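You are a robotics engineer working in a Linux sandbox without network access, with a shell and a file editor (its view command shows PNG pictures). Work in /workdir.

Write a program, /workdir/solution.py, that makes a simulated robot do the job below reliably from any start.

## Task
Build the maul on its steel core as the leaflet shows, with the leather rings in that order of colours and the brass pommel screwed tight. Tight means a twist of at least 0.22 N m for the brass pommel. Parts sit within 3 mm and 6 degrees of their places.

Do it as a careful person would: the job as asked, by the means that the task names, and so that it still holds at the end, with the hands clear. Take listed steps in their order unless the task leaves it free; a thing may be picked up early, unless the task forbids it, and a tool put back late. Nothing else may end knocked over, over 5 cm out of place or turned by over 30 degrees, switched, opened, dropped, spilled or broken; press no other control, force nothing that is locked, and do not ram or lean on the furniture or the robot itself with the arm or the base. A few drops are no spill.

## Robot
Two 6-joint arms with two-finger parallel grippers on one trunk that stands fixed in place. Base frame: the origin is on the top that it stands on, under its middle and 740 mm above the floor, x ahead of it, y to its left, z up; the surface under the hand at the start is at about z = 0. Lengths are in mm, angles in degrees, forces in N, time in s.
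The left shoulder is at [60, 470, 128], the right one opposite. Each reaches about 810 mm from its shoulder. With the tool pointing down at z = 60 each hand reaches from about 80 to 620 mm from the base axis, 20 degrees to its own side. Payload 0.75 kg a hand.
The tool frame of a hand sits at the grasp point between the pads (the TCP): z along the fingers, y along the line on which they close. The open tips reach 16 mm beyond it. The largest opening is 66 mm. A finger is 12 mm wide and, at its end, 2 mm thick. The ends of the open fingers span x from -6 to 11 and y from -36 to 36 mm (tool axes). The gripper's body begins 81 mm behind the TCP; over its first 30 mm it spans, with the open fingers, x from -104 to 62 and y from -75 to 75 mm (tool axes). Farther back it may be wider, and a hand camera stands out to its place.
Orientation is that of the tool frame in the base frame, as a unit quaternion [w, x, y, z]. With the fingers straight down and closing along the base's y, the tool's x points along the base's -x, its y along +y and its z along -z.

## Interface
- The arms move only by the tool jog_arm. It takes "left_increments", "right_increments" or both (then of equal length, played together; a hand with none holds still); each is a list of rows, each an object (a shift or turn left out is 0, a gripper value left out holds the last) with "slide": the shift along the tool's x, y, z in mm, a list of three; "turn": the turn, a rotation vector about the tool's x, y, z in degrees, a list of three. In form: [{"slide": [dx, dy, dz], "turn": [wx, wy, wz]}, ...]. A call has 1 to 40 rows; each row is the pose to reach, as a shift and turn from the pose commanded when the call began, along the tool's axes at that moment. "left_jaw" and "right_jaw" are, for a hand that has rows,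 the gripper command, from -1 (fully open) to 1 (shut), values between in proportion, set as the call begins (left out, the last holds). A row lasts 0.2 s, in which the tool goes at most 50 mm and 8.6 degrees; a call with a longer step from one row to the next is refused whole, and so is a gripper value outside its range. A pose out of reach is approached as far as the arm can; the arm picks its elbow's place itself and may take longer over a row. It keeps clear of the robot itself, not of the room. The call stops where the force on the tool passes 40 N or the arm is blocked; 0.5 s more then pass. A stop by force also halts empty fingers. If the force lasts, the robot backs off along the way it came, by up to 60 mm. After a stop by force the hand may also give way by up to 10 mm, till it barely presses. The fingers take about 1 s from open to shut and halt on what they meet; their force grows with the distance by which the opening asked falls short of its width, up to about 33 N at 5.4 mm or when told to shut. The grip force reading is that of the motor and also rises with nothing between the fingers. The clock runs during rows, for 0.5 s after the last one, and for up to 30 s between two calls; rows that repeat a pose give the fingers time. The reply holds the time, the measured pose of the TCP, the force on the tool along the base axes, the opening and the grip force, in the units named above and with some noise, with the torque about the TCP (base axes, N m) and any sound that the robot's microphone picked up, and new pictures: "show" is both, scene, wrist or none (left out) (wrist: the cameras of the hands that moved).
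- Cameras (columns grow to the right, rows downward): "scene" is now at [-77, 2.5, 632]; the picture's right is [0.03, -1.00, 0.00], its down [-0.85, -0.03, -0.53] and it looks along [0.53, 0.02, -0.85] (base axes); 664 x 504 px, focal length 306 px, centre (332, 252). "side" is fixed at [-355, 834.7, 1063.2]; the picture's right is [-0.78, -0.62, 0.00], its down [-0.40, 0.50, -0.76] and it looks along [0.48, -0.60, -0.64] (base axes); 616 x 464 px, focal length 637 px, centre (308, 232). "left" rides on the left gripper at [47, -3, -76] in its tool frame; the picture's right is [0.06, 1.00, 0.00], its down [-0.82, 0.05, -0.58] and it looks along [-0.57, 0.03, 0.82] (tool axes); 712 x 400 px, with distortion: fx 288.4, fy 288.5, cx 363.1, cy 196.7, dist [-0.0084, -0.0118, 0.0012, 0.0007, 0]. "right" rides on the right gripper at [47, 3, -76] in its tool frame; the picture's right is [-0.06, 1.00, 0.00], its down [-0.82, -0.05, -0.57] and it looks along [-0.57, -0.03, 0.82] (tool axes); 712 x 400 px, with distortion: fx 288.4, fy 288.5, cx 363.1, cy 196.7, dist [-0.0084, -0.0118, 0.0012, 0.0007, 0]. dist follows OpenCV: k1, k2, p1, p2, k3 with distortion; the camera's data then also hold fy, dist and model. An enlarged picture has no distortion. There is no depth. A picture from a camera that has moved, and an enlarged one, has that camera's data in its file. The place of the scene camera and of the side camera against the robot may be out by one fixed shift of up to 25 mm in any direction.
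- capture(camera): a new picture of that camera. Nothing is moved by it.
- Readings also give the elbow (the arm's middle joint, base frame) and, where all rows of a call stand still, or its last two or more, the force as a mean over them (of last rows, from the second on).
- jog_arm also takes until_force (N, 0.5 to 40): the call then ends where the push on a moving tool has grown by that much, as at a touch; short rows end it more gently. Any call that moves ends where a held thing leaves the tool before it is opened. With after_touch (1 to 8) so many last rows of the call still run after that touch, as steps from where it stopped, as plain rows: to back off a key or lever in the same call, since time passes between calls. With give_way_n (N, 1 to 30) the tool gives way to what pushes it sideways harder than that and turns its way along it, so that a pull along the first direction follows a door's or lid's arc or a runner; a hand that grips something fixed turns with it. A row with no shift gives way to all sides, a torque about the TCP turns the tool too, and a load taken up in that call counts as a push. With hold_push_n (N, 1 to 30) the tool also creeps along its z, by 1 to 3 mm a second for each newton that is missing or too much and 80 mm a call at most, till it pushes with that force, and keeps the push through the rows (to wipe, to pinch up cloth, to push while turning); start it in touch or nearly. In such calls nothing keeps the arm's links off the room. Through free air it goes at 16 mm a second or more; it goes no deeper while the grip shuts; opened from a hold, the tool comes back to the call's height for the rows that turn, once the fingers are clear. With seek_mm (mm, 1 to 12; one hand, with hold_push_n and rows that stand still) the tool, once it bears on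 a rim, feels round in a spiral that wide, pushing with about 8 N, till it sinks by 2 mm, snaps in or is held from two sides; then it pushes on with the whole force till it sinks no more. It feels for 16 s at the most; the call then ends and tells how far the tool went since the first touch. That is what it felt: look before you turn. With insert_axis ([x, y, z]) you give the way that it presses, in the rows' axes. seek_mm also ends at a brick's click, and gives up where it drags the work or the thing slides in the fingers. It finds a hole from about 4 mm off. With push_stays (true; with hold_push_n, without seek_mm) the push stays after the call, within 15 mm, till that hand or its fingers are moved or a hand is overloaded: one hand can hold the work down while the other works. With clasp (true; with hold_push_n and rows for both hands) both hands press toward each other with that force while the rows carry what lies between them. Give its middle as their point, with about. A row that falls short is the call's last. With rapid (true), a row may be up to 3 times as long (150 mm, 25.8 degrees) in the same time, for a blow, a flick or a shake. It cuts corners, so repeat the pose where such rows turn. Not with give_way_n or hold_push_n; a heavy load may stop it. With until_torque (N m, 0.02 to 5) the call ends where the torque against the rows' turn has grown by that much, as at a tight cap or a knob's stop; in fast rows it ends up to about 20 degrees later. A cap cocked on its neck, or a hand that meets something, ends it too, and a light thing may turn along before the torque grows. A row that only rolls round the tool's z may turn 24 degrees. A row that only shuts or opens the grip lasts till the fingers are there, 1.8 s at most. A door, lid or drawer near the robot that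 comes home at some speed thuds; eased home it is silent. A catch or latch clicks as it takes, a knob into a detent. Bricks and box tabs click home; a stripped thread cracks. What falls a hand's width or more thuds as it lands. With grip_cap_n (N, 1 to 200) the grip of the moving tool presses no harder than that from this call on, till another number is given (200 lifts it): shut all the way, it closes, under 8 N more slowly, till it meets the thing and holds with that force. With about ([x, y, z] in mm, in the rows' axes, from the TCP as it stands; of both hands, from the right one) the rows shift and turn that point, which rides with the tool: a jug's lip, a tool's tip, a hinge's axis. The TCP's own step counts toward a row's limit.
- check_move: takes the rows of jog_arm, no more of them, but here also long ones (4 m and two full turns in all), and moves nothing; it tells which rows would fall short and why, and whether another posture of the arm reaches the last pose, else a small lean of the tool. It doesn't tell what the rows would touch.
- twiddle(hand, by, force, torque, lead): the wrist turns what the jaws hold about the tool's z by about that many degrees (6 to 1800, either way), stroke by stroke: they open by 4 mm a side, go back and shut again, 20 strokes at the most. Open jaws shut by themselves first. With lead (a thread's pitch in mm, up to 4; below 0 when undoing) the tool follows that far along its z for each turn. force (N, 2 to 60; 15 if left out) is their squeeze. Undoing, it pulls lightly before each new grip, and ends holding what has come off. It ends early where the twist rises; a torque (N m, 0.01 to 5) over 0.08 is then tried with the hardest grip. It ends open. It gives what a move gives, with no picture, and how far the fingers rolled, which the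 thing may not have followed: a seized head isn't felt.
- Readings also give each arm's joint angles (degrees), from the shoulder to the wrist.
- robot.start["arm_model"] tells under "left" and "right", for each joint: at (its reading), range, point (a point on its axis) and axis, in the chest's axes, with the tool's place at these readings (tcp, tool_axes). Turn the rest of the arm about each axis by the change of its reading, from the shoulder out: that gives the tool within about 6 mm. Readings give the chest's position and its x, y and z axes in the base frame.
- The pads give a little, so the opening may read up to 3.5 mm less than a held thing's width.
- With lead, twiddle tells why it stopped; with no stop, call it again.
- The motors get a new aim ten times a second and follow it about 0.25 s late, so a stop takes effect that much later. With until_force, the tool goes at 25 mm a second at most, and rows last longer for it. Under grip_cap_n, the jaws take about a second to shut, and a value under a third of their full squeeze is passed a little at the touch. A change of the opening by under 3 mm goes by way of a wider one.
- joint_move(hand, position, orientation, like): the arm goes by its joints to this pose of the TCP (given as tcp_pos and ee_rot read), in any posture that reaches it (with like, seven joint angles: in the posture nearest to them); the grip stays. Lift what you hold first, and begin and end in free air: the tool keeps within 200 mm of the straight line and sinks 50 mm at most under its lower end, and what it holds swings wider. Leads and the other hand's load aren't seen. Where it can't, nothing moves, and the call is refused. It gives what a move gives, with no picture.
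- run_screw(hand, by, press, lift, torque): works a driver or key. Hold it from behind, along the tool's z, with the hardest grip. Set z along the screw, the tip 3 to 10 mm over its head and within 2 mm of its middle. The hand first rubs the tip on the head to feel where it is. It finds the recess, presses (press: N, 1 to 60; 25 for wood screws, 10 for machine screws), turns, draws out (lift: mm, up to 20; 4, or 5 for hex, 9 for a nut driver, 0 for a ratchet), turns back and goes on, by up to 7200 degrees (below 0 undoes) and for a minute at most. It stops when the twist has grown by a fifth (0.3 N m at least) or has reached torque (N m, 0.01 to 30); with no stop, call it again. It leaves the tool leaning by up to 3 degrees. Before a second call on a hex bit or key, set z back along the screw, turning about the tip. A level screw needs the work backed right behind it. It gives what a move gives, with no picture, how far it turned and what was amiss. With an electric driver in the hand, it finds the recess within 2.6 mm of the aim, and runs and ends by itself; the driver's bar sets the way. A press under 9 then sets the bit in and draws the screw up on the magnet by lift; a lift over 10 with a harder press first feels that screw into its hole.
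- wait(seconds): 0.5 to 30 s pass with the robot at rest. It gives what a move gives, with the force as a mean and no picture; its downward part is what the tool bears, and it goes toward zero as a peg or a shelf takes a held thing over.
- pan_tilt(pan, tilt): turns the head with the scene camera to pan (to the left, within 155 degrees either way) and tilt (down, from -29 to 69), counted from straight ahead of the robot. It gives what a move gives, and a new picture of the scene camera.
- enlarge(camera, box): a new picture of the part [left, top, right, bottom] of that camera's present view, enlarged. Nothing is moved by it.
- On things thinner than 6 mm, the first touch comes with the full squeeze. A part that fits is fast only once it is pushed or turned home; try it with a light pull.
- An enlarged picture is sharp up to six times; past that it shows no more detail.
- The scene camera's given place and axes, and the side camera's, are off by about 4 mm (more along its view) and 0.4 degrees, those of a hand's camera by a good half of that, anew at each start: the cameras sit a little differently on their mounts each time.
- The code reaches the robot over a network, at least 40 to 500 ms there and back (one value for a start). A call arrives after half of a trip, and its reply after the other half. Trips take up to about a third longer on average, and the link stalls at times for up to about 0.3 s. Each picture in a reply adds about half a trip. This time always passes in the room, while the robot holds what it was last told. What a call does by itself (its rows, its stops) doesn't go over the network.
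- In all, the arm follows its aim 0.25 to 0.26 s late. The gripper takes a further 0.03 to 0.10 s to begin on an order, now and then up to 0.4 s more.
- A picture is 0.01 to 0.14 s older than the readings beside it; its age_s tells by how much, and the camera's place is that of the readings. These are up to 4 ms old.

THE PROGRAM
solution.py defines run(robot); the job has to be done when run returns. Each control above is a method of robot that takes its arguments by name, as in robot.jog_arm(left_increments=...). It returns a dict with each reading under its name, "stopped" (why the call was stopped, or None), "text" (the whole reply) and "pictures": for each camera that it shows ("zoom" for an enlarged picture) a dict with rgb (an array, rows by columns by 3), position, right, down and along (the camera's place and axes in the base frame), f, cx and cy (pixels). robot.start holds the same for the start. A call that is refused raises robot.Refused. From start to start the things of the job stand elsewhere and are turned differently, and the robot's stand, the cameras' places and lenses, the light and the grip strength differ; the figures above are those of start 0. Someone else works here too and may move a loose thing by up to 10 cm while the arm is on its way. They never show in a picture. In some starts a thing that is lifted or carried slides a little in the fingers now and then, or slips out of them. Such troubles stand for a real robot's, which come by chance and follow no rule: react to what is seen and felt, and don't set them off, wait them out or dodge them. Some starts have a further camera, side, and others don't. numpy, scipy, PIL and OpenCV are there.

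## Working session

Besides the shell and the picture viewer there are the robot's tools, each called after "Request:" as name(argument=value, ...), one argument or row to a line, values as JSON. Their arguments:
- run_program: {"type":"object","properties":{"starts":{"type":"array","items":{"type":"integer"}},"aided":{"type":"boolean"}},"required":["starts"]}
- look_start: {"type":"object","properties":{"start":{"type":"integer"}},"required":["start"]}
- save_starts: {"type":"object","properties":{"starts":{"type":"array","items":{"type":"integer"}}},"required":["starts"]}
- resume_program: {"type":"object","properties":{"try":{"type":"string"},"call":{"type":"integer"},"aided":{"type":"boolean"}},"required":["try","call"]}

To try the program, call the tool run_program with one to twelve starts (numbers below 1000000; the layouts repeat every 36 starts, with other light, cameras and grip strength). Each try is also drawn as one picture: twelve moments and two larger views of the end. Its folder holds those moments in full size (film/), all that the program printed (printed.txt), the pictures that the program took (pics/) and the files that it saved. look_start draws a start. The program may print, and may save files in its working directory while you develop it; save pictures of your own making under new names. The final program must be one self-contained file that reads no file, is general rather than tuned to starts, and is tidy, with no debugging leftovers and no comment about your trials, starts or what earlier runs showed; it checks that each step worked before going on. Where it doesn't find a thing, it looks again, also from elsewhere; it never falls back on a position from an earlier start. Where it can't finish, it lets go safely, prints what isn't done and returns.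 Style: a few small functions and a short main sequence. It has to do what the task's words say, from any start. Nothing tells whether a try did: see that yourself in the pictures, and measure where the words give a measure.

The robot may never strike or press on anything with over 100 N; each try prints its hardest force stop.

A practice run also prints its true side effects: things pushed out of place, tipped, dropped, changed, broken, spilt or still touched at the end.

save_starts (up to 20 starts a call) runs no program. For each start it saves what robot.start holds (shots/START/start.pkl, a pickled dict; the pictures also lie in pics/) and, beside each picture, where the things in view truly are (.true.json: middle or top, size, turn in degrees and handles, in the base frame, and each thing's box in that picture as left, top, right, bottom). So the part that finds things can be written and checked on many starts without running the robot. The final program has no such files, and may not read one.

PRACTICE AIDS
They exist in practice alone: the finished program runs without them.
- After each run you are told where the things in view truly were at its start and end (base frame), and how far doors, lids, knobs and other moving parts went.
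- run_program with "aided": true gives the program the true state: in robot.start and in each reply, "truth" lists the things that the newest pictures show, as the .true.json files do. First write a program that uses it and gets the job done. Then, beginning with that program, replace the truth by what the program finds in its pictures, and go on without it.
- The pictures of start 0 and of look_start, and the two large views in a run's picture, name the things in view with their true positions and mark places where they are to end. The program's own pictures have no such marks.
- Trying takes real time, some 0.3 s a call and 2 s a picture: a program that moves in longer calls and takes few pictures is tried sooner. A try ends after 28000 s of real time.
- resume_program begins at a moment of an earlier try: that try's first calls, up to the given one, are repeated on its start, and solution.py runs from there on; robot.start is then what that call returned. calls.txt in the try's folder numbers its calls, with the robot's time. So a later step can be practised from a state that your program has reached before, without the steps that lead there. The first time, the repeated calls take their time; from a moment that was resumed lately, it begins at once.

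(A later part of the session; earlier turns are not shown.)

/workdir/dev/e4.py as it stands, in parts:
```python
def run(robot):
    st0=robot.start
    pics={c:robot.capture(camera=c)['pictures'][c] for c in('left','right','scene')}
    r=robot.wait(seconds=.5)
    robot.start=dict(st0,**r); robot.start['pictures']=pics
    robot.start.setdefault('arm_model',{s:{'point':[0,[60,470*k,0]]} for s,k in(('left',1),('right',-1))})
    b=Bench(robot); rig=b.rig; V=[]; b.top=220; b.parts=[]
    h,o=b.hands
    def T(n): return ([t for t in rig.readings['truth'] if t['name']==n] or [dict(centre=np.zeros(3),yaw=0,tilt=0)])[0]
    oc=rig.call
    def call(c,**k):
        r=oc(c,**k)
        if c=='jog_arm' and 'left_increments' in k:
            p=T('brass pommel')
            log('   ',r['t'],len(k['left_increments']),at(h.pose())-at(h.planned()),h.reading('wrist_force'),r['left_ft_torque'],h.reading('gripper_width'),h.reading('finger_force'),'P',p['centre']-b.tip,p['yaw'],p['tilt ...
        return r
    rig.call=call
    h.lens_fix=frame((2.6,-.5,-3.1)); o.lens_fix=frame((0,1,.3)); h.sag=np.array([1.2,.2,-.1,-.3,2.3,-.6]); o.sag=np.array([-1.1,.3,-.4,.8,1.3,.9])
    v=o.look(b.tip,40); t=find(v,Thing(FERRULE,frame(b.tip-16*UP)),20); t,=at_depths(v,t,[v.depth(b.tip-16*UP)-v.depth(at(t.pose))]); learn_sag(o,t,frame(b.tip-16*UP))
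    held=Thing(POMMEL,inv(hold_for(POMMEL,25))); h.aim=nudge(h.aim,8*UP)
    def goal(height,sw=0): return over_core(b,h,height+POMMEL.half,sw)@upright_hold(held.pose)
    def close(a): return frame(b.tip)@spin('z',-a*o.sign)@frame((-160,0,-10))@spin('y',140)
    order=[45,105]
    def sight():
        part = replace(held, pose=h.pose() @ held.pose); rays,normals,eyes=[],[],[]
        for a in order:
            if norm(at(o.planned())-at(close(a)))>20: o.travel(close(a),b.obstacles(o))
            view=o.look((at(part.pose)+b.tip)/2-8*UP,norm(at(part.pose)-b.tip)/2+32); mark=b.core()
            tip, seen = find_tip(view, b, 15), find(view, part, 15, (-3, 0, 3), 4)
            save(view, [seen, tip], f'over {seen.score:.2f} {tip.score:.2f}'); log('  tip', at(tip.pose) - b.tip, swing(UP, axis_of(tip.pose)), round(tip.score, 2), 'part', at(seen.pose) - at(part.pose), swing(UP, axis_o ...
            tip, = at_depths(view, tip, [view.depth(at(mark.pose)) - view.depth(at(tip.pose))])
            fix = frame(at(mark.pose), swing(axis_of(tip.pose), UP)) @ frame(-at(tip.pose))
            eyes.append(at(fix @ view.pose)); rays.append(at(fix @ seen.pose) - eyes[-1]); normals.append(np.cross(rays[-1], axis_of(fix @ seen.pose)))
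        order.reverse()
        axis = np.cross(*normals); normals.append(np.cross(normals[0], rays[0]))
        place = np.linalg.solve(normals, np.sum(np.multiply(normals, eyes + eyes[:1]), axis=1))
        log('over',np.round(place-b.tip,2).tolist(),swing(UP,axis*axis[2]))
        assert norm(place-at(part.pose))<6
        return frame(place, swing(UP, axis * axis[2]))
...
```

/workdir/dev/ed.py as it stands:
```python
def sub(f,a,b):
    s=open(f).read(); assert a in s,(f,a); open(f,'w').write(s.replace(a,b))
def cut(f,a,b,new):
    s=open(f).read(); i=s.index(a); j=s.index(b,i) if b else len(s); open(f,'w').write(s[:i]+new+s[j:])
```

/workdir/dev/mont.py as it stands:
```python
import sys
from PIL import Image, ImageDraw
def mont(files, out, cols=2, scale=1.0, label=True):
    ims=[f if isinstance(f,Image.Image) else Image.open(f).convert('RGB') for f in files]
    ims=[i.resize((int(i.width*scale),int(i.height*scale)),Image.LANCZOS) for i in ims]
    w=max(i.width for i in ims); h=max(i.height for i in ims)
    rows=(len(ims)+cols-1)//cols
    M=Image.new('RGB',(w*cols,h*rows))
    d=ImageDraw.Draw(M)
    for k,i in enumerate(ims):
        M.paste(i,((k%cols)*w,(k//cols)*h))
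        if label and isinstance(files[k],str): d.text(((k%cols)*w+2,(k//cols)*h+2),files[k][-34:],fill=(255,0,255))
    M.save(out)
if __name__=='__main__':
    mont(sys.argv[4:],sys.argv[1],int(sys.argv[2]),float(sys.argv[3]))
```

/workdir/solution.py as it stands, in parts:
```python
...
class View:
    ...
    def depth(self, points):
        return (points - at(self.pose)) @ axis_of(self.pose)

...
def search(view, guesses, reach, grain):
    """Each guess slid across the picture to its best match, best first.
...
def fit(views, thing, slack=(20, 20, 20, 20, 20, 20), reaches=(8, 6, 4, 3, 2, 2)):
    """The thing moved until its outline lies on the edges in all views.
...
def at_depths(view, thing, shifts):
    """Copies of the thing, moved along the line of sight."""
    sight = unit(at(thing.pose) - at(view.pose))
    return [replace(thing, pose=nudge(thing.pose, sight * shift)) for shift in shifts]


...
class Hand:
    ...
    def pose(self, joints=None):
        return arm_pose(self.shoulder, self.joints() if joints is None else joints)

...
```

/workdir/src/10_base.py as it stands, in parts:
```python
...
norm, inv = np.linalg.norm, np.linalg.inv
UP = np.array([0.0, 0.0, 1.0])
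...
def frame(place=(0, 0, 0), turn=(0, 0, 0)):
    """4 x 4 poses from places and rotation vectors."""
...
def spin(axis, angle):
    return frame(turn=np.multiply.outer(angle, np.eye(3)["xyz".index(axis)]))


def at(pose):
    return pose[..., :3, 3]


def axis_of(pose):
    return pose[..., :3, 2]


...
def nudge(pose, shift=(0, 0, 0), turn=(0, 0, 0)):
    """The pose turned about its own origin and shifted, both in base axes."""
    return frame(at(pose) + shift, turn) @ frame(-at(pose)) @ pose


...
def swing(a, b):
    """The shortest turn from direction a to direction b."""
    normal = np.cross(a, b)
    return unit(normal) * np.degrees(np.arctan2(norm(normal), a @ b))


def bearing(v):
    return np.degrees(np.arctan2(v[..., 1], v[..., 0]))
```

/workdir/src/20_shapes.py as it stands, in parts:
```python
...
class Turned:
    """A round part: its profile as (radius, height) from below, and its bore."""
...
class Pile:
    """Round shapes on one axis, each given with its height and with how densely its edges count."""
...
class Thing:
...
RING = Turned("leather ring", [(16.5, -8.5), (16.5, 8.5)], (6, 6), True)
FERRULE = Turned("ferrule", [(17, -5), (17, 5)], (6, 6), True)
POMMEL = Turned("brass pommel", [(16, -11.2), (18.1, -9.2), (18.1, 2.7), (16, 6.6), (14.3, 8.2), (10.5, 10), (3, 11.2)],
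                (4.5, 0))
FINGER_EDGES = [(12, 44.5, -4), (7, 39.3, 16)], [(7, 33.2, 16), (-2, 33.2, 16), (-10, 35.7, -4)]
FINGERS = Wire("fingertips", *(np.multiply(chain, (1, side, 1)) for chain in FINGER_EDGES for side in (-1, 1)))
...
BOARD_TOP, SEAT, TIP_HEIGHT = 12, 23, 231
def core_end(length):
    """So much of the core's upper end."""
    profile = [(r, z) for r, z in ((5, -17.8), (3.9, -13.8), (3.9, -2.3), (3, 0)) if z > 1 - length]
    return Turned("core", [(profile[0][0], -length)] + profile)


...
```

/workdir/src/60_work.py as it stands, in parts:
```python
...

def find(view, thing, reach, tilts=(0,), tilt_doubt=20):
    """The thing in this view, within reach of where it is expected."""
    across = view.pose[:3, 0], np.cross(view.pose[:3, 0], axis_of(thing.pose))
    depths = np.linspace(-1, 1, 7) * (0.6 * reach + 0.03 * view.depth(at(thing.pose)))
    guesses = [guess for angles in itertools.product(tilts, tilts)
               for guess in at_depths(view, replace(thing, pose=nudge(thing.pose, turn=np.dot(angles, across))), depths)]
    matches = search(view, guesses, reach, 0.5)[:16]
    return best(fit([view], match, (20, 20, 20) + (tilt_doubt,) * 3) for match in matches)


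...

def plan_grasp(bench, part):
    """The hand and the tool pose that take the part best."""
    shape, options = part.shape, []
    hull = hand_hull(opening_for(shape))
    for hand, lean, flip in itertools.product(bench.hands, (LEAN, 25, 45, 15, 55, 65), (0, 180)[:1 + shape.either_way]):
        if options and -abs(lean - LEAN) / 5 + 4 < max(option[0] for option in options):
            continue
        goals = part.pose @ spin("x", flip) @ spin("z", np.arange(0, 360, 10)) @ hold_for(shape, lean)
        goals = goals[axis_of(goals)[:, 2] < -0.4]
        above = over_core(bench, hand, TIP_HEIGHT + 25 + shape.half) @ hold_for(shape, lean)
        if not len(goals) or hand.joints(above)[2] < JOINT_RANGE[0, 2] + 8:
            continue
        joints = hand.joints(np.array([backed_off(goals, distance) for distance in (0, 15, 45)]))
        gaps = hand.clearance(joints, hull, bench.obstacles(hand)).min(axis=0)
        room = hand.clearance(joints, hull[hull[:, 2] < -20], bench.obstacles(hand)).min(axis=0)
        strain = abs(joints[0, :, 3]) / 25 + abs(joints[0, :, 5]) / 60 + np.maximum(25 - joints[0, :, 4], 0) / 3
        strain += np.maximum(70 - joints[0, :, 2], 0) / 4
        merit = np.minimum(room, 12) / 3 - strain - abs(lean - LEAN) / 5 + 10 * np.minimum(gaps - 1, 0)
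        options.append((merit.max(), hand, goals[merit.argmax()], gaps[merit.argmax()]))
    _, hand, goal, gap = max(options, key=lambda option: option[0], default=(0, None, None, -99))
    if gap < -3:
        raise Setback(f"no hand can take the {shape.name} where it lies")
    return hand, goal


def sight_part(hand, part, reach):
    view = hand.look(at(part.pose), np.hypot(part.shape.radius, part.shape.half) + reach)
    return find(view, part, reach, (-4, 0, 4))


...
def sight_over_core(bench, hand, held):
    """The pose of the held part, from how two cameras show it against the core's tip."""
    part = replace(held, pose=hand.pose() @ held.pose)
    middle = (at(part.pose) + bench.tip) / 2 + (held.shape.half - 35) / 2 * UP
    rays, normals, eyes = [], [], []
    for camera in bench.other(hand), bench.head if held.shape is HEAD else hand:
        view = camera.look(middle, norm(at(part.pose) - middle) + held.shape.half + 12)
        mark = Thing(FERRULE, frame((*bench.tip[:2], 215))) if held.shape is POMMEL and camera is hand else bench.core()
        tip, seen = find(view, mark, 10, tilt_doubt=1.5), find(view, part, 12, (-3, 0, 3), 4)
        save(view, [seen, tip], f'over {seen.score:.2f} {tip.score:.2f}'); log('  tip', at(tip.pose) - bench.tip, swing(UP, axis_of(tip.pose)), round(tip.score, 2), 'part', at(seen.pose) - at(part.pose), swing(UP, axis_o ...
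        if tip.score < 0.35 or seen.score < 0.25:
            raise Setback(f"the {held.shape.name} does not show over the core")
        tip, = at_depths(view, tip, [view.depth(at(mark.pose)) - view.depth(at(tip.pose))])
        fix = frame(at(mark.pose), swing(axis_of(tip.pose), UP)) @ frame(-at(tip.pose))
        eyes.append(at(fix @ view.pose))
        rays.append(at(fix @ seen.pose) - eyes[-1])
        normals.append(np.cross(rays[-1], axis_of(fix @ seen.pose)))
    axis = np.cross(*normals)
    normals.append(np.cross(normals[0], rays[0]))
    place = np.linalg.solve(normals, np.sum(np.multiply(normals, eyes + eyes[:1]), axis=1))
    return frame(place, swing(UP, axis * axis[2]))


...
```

View /workdir/tmp/m.png

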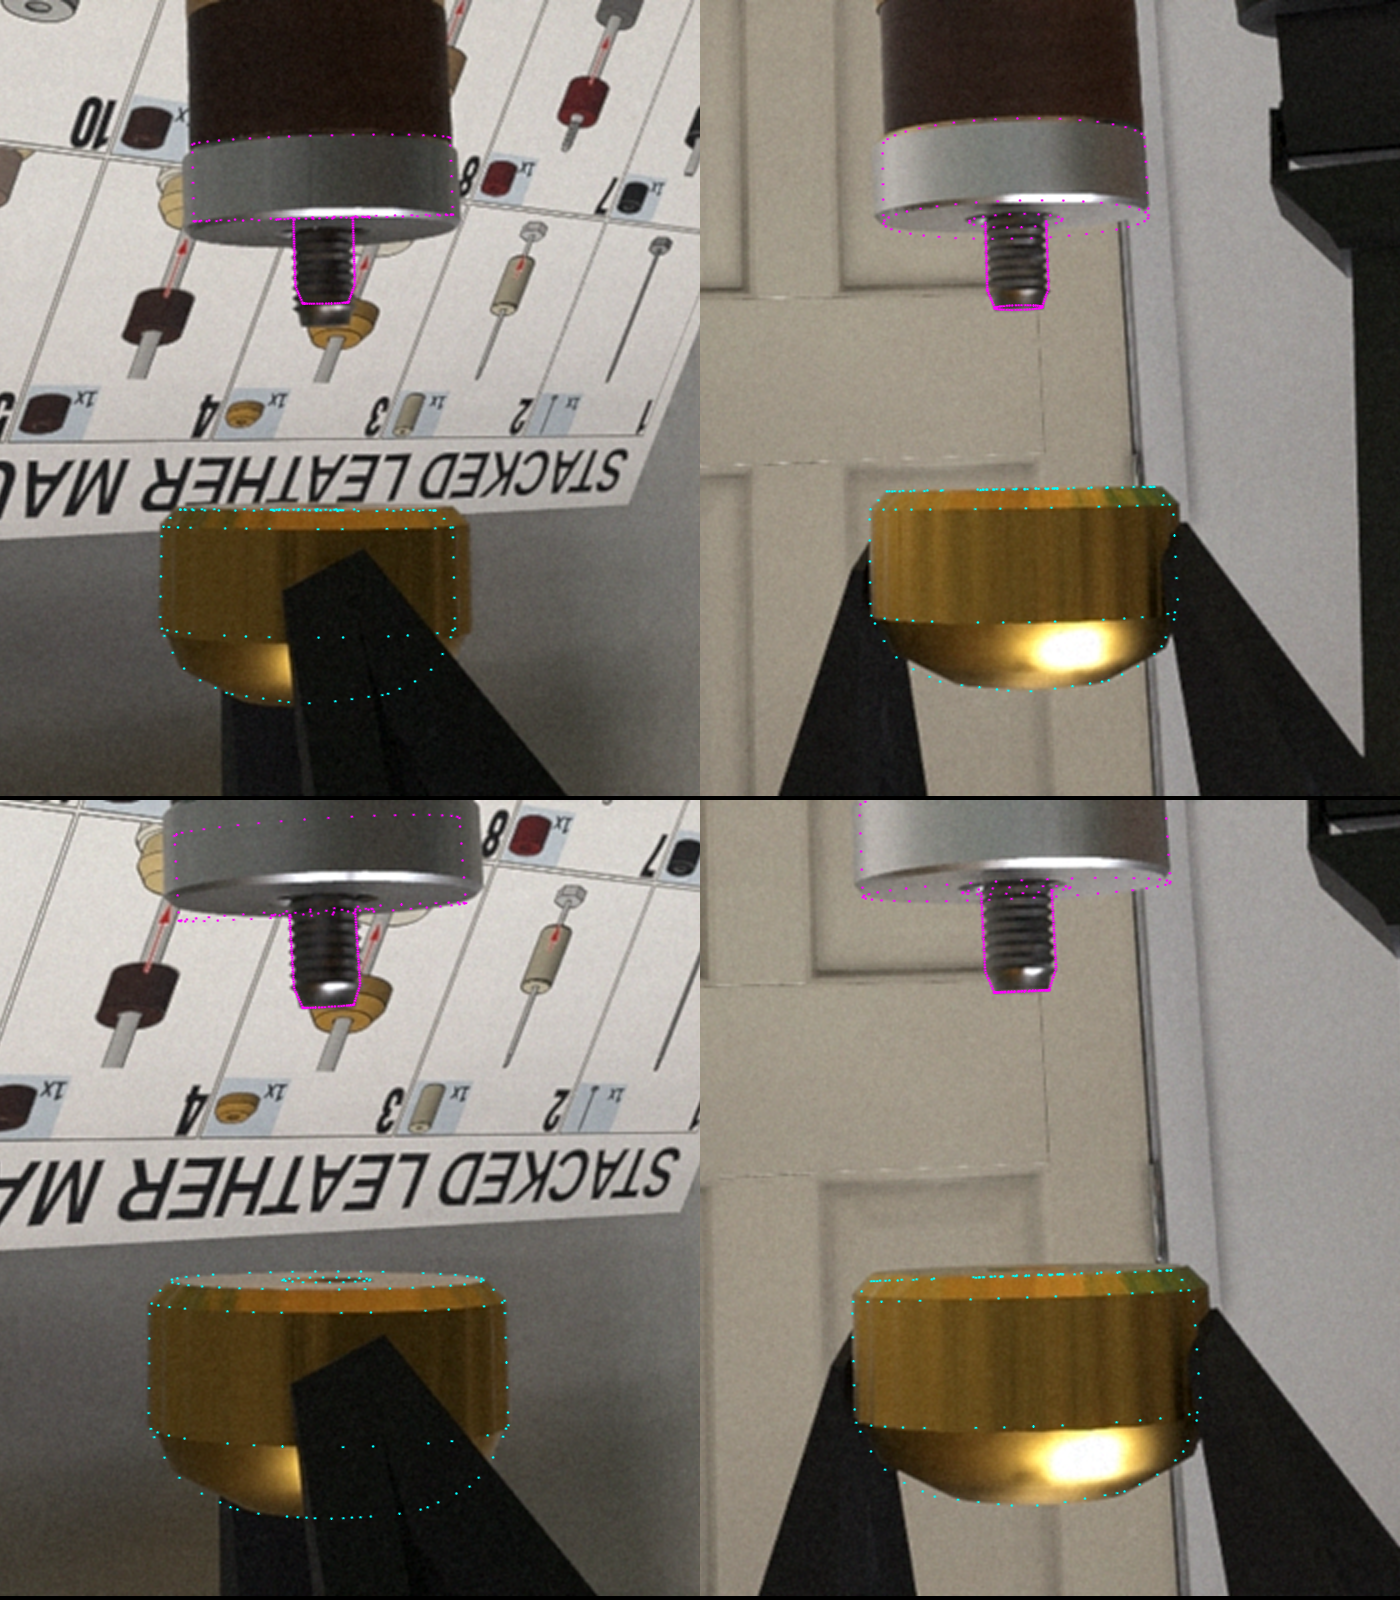

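```bash
cd /workdir && python3 - <<'EOF'
exec(open('/workdir/dev/ed.py').read())
cut('src/20_shapes.py','POMMEL = ','FINGER_EDGES','''POMMEL = Turned("brass pommel", [(16.2, -11.2), (18.1, -9.1), (18.1, 3), (16, 7.1), (7.4, 11.2)], (4.5, 0))
''')
cut('src/60_work.py','def find(view','def plan_grasp','''def find(view, thing, reach, tilt_doubt):
    """The thing in this view, within reach of where it is expected and tilted by about tilt_doubt at most."""
    across = view.pose[:3, 0], np.cross(view.pose[:3, 0], axis_of(thing.pose))
    depths = np.linspace(-1, 1, 7) * (0.4 * reach + 0.03 * view.depth(at(thing.pose)))
    tilts = itertools.product((-tilt_doubt, 0, tilt_doubt) if tilt_doubt > 1 else (0,), repeat=2)
    guesses = [guess for angles in tilts
               for guess in at_depths(view, replace(thing, pose=nudge(thing.pose, turn=np.dot(angles, across))), depths)]
    found = [fit([view], match, (20, 20, 20) + (tilt_doubt,) * 3) for match in search(view, guesses, reach, 0.5)[:16]]
    return max(found, key=lambda seen: seen.score - 0.02 * (tilt_between(seen.pose, thing.pose) / tilt_doubt) ** 2)


def find_tip(view, bench, reach):
    """The core's tip in this view. A short end is found together with the part below it."""
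    end = core_end(min(45, TIP_HEIGHT - bench.top - 2))
    below = [(part.shape, at(part.pose)[2] - TIP_HEIGHT, 1) for part in bench.stack if at(part.pose)[2] > 190]
    tip = find(view, Thing(Pile((end, 0, 3), *below), frame(bench.tip)), reach, 2)
    if below:
        closer = search(view, [replace(tip, shape=Pile((end, 0, 3)))], 1.5, 0.3)[0]
        tip = replace(tip, pose=fit([view], closer, (1, 1, 1, 0.1, 0.1, 0.1), (3, 2, 2)).pose)
    return at_depths(view, tip, [view.depth(bench.tip) - view.depth(at(tip.pose))])[0]


''')
sub('src/10_base.py','def bearing','''def tilt_between(a, b):
    return norm(swing(axis_of(a), axis_of(b)))


def bearing''')
sub('src/60_work.py','find(view, part, reach, (-4, 0, 4))','find(view, part, reach, 5)')
s=open('dev/e4.py').read()
s=s.replace("frame((-160,0,-10))@spin('y',140)","frame((-150,0,-45))@spin('y',125)").replace("(-3, 0, 3), 4","4").replace("tilt_doubt=2","2").replace("frame(b.tip-16*UP)),20);","frame(b.tip-16*UP)),20,3);")
s=s.replace("b.parts=[]","b.parts=[]; b.stack=[Thing(RING,frame(b.tip-29.5*UP)),Thing(FERRULE,frame(b.tip-16*UP))]").replace("order=[45,105]","order=[43,103]").replace("/2-8*UP,norm(at(part.pose)-b.tip)/2+32)","/2-10*UP,norm(at(part.pose)-b.tip)/2+34)")
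s=s.replace("    rig.call=call\n","""    rig.call=call
    ocu=rig.close_up
    def cu(*a):
        v=ocu(*a); V.append((a[0],v.rgb,v.pose,v.focal,v.centre,rig.readings['truth'])); pickle.dump(V,open('views.pkl','wb')); return v
    rig.close_up=cu
""")
open('dev/e4.py','w').write(s)
EOF
cat src/*.py dev/aid.py dev/e4.py > solution.py; python3 -c "import solution"
```

```text
(no output)
```

Request:
resume_program(
  try="013_start3",
  call=340,
  aided=true,
)

```text
start 3: the program ran to its end; ended at 801 s after 166 calls; force stops 0; side effects: none; picture: runs/019_start3/film.png
truly, at the start (base frame, mm): maul head middle [345.0, 162.0, 47.0], turned 45.0 degrees; brass guard middle [254.0, -188.0, 19.0], turned 121.0 degrees; leather grip ring middle [228.0, -259.0, 9.0], turned -119.0 degrees; leather grip ring middle [492.0, 27.0, 9.0], turned -17.0 degrees; leather grip ring middle [281.0, -29.0, 21.0], turned 68.0 degrees; leather grip ring middle [428.0, 97.0, 21.0], turned -132.0 degrees; leather grip ring middle [507.0, -119.0, 9.0], turned 115.0 degrees; leather grip ring middle [298.0, 89.0, 21.0], turned 147.0 degrees; ferrule middle [283.0, 253.0, 17.0], turned -126.0 degrees; brass pommel middle [215.0, -59.0, 11.0], turned 9.0 degrees; maul core middle [360.0, 5.0, 122.0], turned -90.0 degrees; maul kit board middle [360.0, 5.0, 12.0], turned -90.0 degrees; leaflet middle [612.0, 288.0, 133.0], turned -92.0 degrees; polishing cloth middle [354.0, 483.0, 15.0], its own corners [[396.0, 429.0, 1.0], [434.0, 554.0, 1.0], [428.0, 555.0, 1.0], [255.0, 512.0, 1.0]], 36% lying open
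truly, at the end (base frame, mm): maul head middle [360.0, 5.0, 59.0], turned 56.0 degrees; brass guard middle [360.0, 5.0, 101.0], turned -82.0 degrees; leather grip ring middle [360.0, 5.0, 116.0], turned 108.0 degrees; leather grip ring middle [360.0, 5.0, 133.0], turned -60.0 degrees; leather grip ring middle [360.0, 5.0, 150.0], turned 51.0 degrees; leather grip ring middle [360.0, 5.0, 167.0], turned -148.0 degrees; leather grip ring middle [360.0, 5.0, 184.0], turned 132.0 degrees; leather grip ring middle [360.0, 5.0, 201.0], turned 151.0 degrees; ferrule middle [360.0, 5.0, 215.0], turned 12.0 degrees; brass pommel middle [360.0, 5.0, 231.0], turned 1.0 degrees; maul core middle [360.0, 5.0, 122.0], turned -90.0 degrees; maul kit board middle [360.0, 5.0, 12.0], turned -90.0 degrees; polishing cloth middle [381.0, -499.0, 15.0], its own corners [[456.0, -494.0, 1.0], [381.0, -450.0, 8.0], [242.0, -444.0, 1.0], [408.0, -573.0, 1.0]], 32% lying open; leaflet middle [612.0, 288.0, 133.0], turned -92.0 degrees
```

```bash
cd /workdir && sed -n '4,46p' runs/019_start3/log.txt | cut -c1-200; grep -c stroke runs/019_start3/log.txt; grep -B1 -E "^stroke" runs/019_start3/log.txt | grep -v '^--' | tail -16 | cut -c1-220; python3 dev/mont.py tmp/m.png 3 0.6 runs/019_start3/d00*.jpg runs/019_start3/d01[012].jpg
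```

```text
    410.7 2 [-1.9  2.7 17.4] [ -8.2  14.8 -10.5] [-0.27, -0.05, -0.05] 35.8 32.2 P [-1.  2. 56.] 22.0 1 C -90.0 0 -90.0  
    411.6 1 [-0.1  0.2  9.1] [-11.7  19.1 -13.9] [0.22, 0.24, -0.05] 35.8 32.5 P [ 1.  0. 47.] 22.0 1 C -90.0 0 -90.0  
    412.4 1 [ 1.4 -1.9  4.1] [ 5.  -8.   6.8] [0.26, 0.22, -0.02] 35.8 32.9 P [ 2. -3. 42.] 22.0 1 C -90.0 0 -90.0  
  tip [-1.   1.1  0.3] [ 1.2 -0.7  0. ] 0.53 part [-3.1 -1.8 -2.8] [ 0.7  1.4 -0. ] 0.66
  tip [-1.5 -0.3 -0.5] [ 1.7  0.8 -0. ] 0.59 part [-0.7 -3.1 -4.8] [ 0.6  1.1 -0. ] 0.65
over [1.48, -2.56, 41.03] [ 0.8  0.7 -0. ]
    423.8 1 [  3.4  -5.1 -19.2] [ 14.5 -25.1   8.6] [0.18, 0.23, -0.01] 35.8 33.2 P [ 4. -5. 11.] 22.0 2 C -90.0 0 -90.0  
    424.9 1 [  0.4  -0.4 -14.3] [ 15.5 -22.8   9. ] [0.17, 0.26, 0.0] 35.8 32.7 P [ 1. -1. 11.] 22.0 0 C -90.0 0 -90.0  
    425.7 1 [ 0.2  0.3 -9.1] [ 15.3 -23.1   8.4] [0.22, 0.26, -0.05] 35.8 32.6 P [ 1.  0. 13.] 22.0 0 C -90.0 0 -90.0  
    426.5 1 [-1.4  0.5 -8.2] [  0.8   0.7 -10.1] [-0.34, -0.08, -0.04] 35.8 32.4 P [ 0.  0. 14.] 22.0 0 C -90.0 0 -90.0  
    427.4 1 [-1.9  1.   0.6] [ -2.3   2.6 -10.9] [-0.26, -0.13, -0.03] 35.8 32.4 P [-1.  1. 23.] 22.0 0 C -90.0 0 -90.0  
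  tip [-1.6 -0.4 -0.7] [ 1.4  0.8 -0. ] 0.52 part [-0.1 -1.9  0.4] [-0.3 -0.2  0. ] 0.63
  tip [-1.7  1.9  1.2] [ 0.6 -0.2  0. ] 0.53 part [-3.2 -1.7  4.5] [-0.2  0.   0. ] 0.65
over [-0.74, 0.1, 22.87] [-0.1 -0.6  0. ]
    435.7 1 [-0.5 -0.4  9.4] [  9.3 -14.7   8.1] [0.25, 0.17, -0.03] 35.8 32.9 P [ 0.  0. 27.] 22.0 1 C -90.0 0 -90.0  
    436.5 1 [-1.1 -0.5  9.1] [  5.9 -10.7   5.2] [0.08, -0.06, 0.03] 35.8 32.4 P [-1.  0. 24.] 22.0 1 C -90.0 0 -90.0  
    437.4 1 [-0.5 -0.9  1.1] [  8.8 -14.9   6.4] [0.35, 0.07, 0.07] 35.8 32.3 P [-1.  0. 15.] 22.0 0 C -90.0 0 -90.0  
    438.2 1 [-0. -0. -3.] [  9.2 -16.8   7.2] [0.35, 0.12, 0.02] 35.8 32.6 P [ 0.  0. 11.] 22.0 0 C -90.0 0 -90.0  
    439.1 1 [-0.1  0.6 -2.8] [ -3.4   5.4 -11.3] [-0.23, -0.24, 0.08] 35.8 32.6 P [ 0.  1. 11.] 22.0 1 C -90.0 0 -90.0  
    440.9 6 [ 1.3 -1.3  5.2] [ 10.9 -18.9  10.8] [0.41, 0.08, 0.07] 35.7 32.4 P [ 1. -1.  8.] 22.0 0 C -90.0 0 -90.0  
gap 6.52 [-2.2 -2.9 22.7] [np.float32(0.5), np.float32(0.55)]
    443.9 7 [ 3.5 -0.2  3.9] [-17.4  20.2 -12.3] [-0.14, -0.39, 0.18] 35.6 31.8 P [3. 1. 8.] -24.0 1 C -91.0 1 -90.0  
    444.9 1 [4.  0.2 3.9] [-17.9  19.2 -12. ] [-0.15, -0.25, 0.17] 51.6 0.0 P [0. 0. 7.] -24.0 0 C -91.0 0 -90.0  
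gap 5.82 [-2.9 -2.1 22. ] [np.float32(0.59), np.float32(0.65)]
    447.9 8 [ 4.6 -0.2 -1.7] [ 15.7 -15.5   3.7] [0.2, 0.06, -0.2] 51.6 0.1 P [0. 0. 7.] -24.0 0 C -91.0 0 -90.0  
    452.7 3 [ 5.2 -0.4  2.8] [-16.8  14.6  -6. ] [0.07, -0.21, 0.17] 51.6 0.1 P [0. 0. 7.] -24.0 0 C -91.0 0 -90.0  
see -60 [(array([  2. ,   2.5, -16. ]), array([ 0.3, -0.6,  0. ]), np.float32(0.56)), (array([1.8, 3.8, 8.1]), array([-1.3, -1.1,  0. ]), np.float32(0.45))]
    455.9 9 [ 2.5 -0.2 -0.8] [  9.4 -14.1   0.2] [0.02, 0.09, 0.0] 51.6 0.1 P [0. 0. 7.] -24.0 0 C -91.0 0 -90.0  
see 0 [(array([  1.1,   3.1, -15.3]), array([-0.1, -0.4,  0. ]), np.float32(0.52)), (array([-0.7,  4.3,  8.9]), array([-0.4, -0.9,  0. ]), np.float32(0.5))]
    459.1 9 [ 1.1 -1.2  3. ] [-6.1 21.5 -5.8] [-0.17, 0.16, -0.18] 51.6 0.1 P [0. 0. 7.] -24.0 0 C -91.0 0 -90.0  
see 60 [(array([ -0.8,   0.9, -21.2]), array([-0.1,  1.6,  0. ]), np.float32(0.53)), (array([-2.4,  0.7,  2.9]), array([ 0.3,  1.6, -0. ]), np.float32(0.5))]
    462.1 1 [ 1.8 -1.5  3.9] [-3.9 16.3 -0.5] [-0.06, -0.15, -0.15] 34.2 9.6 P [ 0. -3.  8.] -24.0 1 C -91.0 1 -90.0  
    467.5 18 [ 1.7 -1.8  8.2] [-17.2  13.3   0.1] [0.07, -0.21, 0.26] 33.6 9.4 P [1. 1. 7.] -144.0 0 C -92.0 0 -90.0  
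stroke 0 True -59.49599906258392
    468.6 1 [ 4.3 -0.2  3.8] [-8.1  7.9 -0.2] [0.11, -0.01, -0.04] 51.6 0.1 P [0. 0. 7.] -144.0 0 C -92.0 0 -90.0  
    472.8 18 [ 1.  -1.2  2.8] [-5.7 20.4 -5.7] [-0.15, 0.11, -0.15] 51.6 0.2 P [0. 0. 7.] -144.0 0 C -92.0 0 -90.0  
    474.9 1 [ 1.4 -0.8  3.3] [-3.7 16.8 -0.6] [-0.09, -0.09, -0.13] 35.0 9.5 P [ 0. -1.  7.] -144.0 0 C -92.0 0 -90.0  
    480.7 18 [ 1.6 -1.2  8.9] [-16.5  13.8  -0.1] [0.05, -0.13, 0.2] 35.0 9.5 P [0. 0. 7.] 95.0 0 C -92.0 0 -90.0  
stroke 1 True -59.221110836501
    481.7 1 [ 3.5 -0.6  3.7] [-16.7  14.3  -6.3] [-0.22, -0.04, 0.25] 52.0 0.1 P [0. 0. 7.] 95.0 0 C -92.0 0 -90.0  
    486.0 18 [ 1.4 -1.4  2.8] [-6.1 21.7 -7.1] [-0.19, 0.14, -0.18] 52.0 0.0 P [0. 0. 7.] 95.0 0 C -92.0 0 -90.0  
    488.2 1 [ 1.9 -1.5  3.9] [-4.1 17.   0.6] [-0.11, -0.1, -0.17] 34.2 9.6 P [ 0. -2.  7.] 95.0 1 C -92.0 1 -90.0  
    493.8 18 [ 1.1 -2.   8.4] [-16.9  12.9   0.4] [0.0, -0.21, 0.3] 33.6 9.4 P [1. 1. 6.] -23.0 0 C -92.0 0 -90.0  
22
    654.1 18 [ 1.7 -2.2  7.2] [-16.5  13.1  -0.1] [0.01, -0.16, 0.23] 33.5 9.5 P [2. 1. 1.] -22.0 0 C -92.0 0 -90.0  
stroke 14 True -59.59517284461188
    667.2 18 [ 1.3 -2.2  8.1] [-16.5  13.3   0.9] [0.05, -0.18, 0.17] 33.6 9.9 P [1. 1. 1.] -143.0 0 C -92.0 0 -90.0  
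stroke 15 True -59.440860212504234
    680.5 18 [ 3.  -2.1  9.2] [-16.7  13.   -0.4] [0.0, -0.19, 0.24] 35.0 9.6 P [ 2. -1.  0.] 96.0 0 C -92.0 0 -90.0  
stroke 16 True -59.31624820727801
    696.2 18 [ 0.6 -2.9  7.2] [-15.6  11.9  -0.3] [-0.06, -0.02, 0.23] 31.7 9.6 P [4. 6. 1.] 15.0 2 C -91.0 2 -90.0  
stroke 17 True -60.09743628588775
    710.2 18 [ 1.4 -2.6  8.9] [-16.1  10.9  -0.2] [0.13, -0.14, 0.25] 25.6 8.7 P [11. 19.  1.] 13.0 6 C -90.0 6 -90.0  
stroke 18 True -59.48956959353683
    725.7 18 [-0.7 -3.5 12.1] [-16.4  10.5  -0.9] [0.1, -0.2, 0.21] 16.6 3.9 P [12. 22.  1.] 11.0 7 C -90.0 7 -90.0  
stroke 19 True -59.69508162229128
    740.6 18 [-0.8 -3.8 11.9] [-12.8   7.    1.8] [0.21, -0.1, 0.05] 16.7 4.9 P [12. 22.  1.] 11.0 7 C -90.0 7 -90.0  
stroke 20 True -59.96813418439261
    756.1 18 [-2.5 -4.  14.3] [-6.5  1.9  6.1] [0.24, -0.01, -0.09] 0.0 2.2 P [12. 23.  1.] 10.0 7 C -90.0 7 -90.0  
stroke 21 True -59.98723969398469
```

```bash
cd /workdir && tail -40 runs/019_start3/log.txt | cut -c1-150
```

```text
    762.0 17 [ 1.8 -1.7  3.5] [-1.7 11.5 -2.7] [-0.04, 0.15, -0.06] 52.4 0.0 P [0. 0. 0.] 10.0 0 C -90.0 0 -90.0  
    764.3 1 [ 1.7 -2.   3.8] [-3.1 10.3  0.1] [-0.03, 0.06, -0.12] 34.1 10.1 P [ 0. -3.  0.] 10.0 1 C -90.0 1 -90.0  
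cap 12
    765.9 1 [ 3.3 -0.1  2.9] [  4.8 -19.    5. ] [0.26, -0.02, 0.34] 33.8 10.5 P [ 1. -1.  0.] 10.0 0 C -91.0 0 -90.0  
    767.3 1 [ 3.4 -0.1  3. ] [  5.2 -19.6   5.5] [0.24, -0.07, 0.35] 33.6 10.0 P [0. 0. 0.] 9.0 0 C -91.0 0 -90.0  
    768.6 1 [3.1 0.3 3.6] [  6.9 -21.    6.2] [0.14, 0.2, 0.26] 33.4 10.2 P [0. 1. 0.] 9.0 0 C -91.0 0 -90.0  
    770.0 1 [ 3.4 -0.6  3.6] [  6.  -20.    4.7] [0.24, -0.06, 0.3] 33.2 9.6 P [-1.  0.  0.] 9.0 0 C -92.0 0 -90.0  
    771.3 1 [ 2.9 -0.5  3.8] [  6.  -17.3   4.1] [0.07, -0.08, 0.25] 32.9 10.0 P [-2.  1.  0.] 9.0 1 C -92.0 1 -90.0  
    772.6 1 [ 2.4 -0.   4.2] [  4.7 -15.    2.1] [0.15, -0.02, 0.33] 32.3 9.7 P [-3.  2.  0.] 9.0 1 C -92.0 1 -90.0  
    773.5 1 [ 3.1 -0.7  4.6] [  5.9 -18.5   4.5] [0.2, -0.02, 0.33] 32.2 9.8 P [-3.  2.  0.] 9.0 1 C -92.0 1 -90.0  
    774.3 1 [ 3.2 -0.9  4.9] [  6.2 -18.7   4.3] [0.17, -0.03, 0.33] 32.0 9.4 P [-3.  3.  0.] 9.0 1 C -92.0 1 -90.0  
    775.3 1 [ 3.1 -1.2  5. ] [  7.1 -18.8   5.3] [0.16, 0.14, 0.35] 31.7 9.1 P [-4.  3.  0.] 9.0 1 C -91.0 1 -90.0  
    776.2 1 [ 2.6 -0.9  5.7] [  5.9 -19.    4. ] [0.22, 0.04, 0.28] 31.7 10.2 P [-5.  4.  1.] 9.0 2 C -91.0 2 -90.0  
    777.5 1 [ 2.5 -1.4  5.9] [  7.  -19.3   3.7] [0.26, 0.05, 0.37] 31.6 10.0 P [-5.  4.  1.] 9.0 2 C -91.0 2 -90.0  
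    778.3 1 [ 2.8 -1.2  5.8] [  7.5 -18.1   4.6] [0.27, 0.06, 0.33] 31.7 10.7 P [-5.  5.  1.] 9.0 2 C -91.0 2 -90.0  
    779.2 1 [ 2.5 -1.   6.8] [  6.9 -17.4   4.9] [0.26, 0.05, 0.27] 31.5 10.0 P [-6.  6.  1.] 9.0 2 C -91.0 2 -90.0  
    780.3 1 [ 2.6 -1.2  7.1] [  6.6 -12.3   4.3] [-0.25, 0.15, -0.03] 31.2 9.5 P [-7.  7.  1.] 9.0 3 C -91.0 3 -90.0  
    781.6 1 [ 2.6 -0.9  7.9] [  8.8 -16.6   6.5] [0.27, 0.29, 0.1] 30.4 9.2 P [-7.  9.  1.] 9.0 3 C -91.0 3 -90.0  
    782.9 1 [2.5 1.  6.9] [ 3.2 -4.1 -1.2] [-0.33, 0.0, -0.09] 52.4 0.0 P [0. 0. 0.] 9.0 0 C -91.0 0 -90.0  
gap -0.67 [ 1.8  3.7 15.5] [np.float32(0.4), np.float32(0.43)]
    785.9 7 [ 2.4 -1.3  3.1] [-5.4 19.6 -5.6] [-0.15, 0.14, -0.16] 52.4 0.0 P [0. 0. 0.] 9.0 0 C -91.0 0 -90.0  
    786.9 1 [ 2.5 -1.1  3.2] [-5.8 21.9 -0.9] [-0.1, -0.13, -0.27] 33.5 32.4 P [ 0. -2.  0.] 9.0 0 C -91.0 0 -90.0  
cap 200
    787.7 1 [ 4.  -0.4  3.6] [  4.9 -20.2   6.2] [0.27, -0.12, 0.58] 33.4 33.0 P [ 2. -1.  0.] 7.0 1 C -92.0 1 -90.0  
    788.6 1 [3.2 0.2 3.7] [  4.3 -20.1   5.6] [0.36, -0.1, 0.62] 33.4 33.2 P [1. 0. 0.] 4.0 0 C -92.0 0 -90.0  
    789.4 1 [ 2.9 -0.1  3.8] [  4.8 -18.6   4.7] [0.26, -0.07, 0.62] 33.4 32.5 P [1. 0. 0.] 1.0 0 C -92.0 0 -90.0  
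    790.2 1 [ 3.2 -0.6  4. ] [  4.9 -18.6   6.1] [0.25, -0.09, 0.42] 33.1 32.4 P [0. 0. 0.] 1.0 0 C -92.0 0 -90.0  
    791.0 1 [ 3.3 -0.8  4.3] [  5.9 -20.6   5.4] [0.25, -0.07, 0.48] 32.9 33.1 P [0. 0. 0.] 1.0 0 C -92.0 0 -90.0  
    791.9 1 [ 3.1 -0.9  4.6] [  5.7 -18.8   4.5] [0.13, -0.03, 0.48] 32.9 32.9 P [0. 0. 0.] -1.0 0 C -92.0 0 -90.0  
    792.7 1 [ 3.7 -1.4  4.9] [  7.  -20.4   4.3] [0.13, 0.0, 0.33] 32.7 32.7 P [0. 0. 0.] -1.0 0 C -92.0 0 -90.0  
    793.8 1 [ 2.5 -0.9  5.5] [  5.8 -19.7   4.8] [0.19, -0.01, 0.24] 32.3 33.1 P [-2.  2.  0.] -1.0 1 C -92.0 1 -90.0  
    794.6 1 [ 2.3 -1.   6. ] [  7.3 -19.    4.5] [0.18, 0.01, 0.35] 31.8 32.7 P [-3.  3.  0.] -1.0 1 C -92.0 1 -90.0  
    795.4 1 [ 2.5 -0.5  6.3] [  6.6 -18.8   5.1] [0.17, -0.02, 0.43] 31.6 33.2 P [-3.  4.  0.] -1.0 1 C -92.0 1 -90.0  
    796.3 1 [ 2.8 -0.3  7.1] [  7.2 -19.5   4.4] [0.2, -0.02, 0.44] 31.4 32.9 P [-4.  5.  0.] -1.0 2 C -91.0 2 -90.0  
    797.1 1 [2.9 0.1 7.7] [  7.6 -19.5   4.3] [0.24, 0.03, 0.52] 31.3 33.3 P [-4.  6.  1.] -1.0 2 C -91.0 2 -90.0  
    797.9 1 [ 2.9 -0.5  8.2] [  7.7 -18.4   6.2] [0.19, 0.09, 0.25] 31.3 33.2 P [-5.  6.  1.] -1.0 2 C -91.0 2 -90.0  
    798.9 1 [ 3.  -1.   8.6] [  7.2 -17.8   6.2] [0.32, 0.07, 0.3] 30.8 33.8 P [-5.  6.  1.] -1.0 2 C -91.0 2 -90.0  
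    799.7 1 [ 2.6 -0.5  9.1] [  7.1 -18.    6.3] [0.31, 0.08, 0.18] 30.5 32.6 P [-6.  8.  1.] -1.0 3 C -91.0 3 -90.0  
    800.9 1 [2.4 0.8 8.4] [ 3.8 -5.2  0.7] [-0.19, -0.26, -0.12] 51.6 0.0 P [0. 0. 0.] 1.0 0 C -90.0 0 -90.0  
gap -1.35 [ 1.9  3.5 14.9] [np.float32(0.36), np.float32(0.4)]
```

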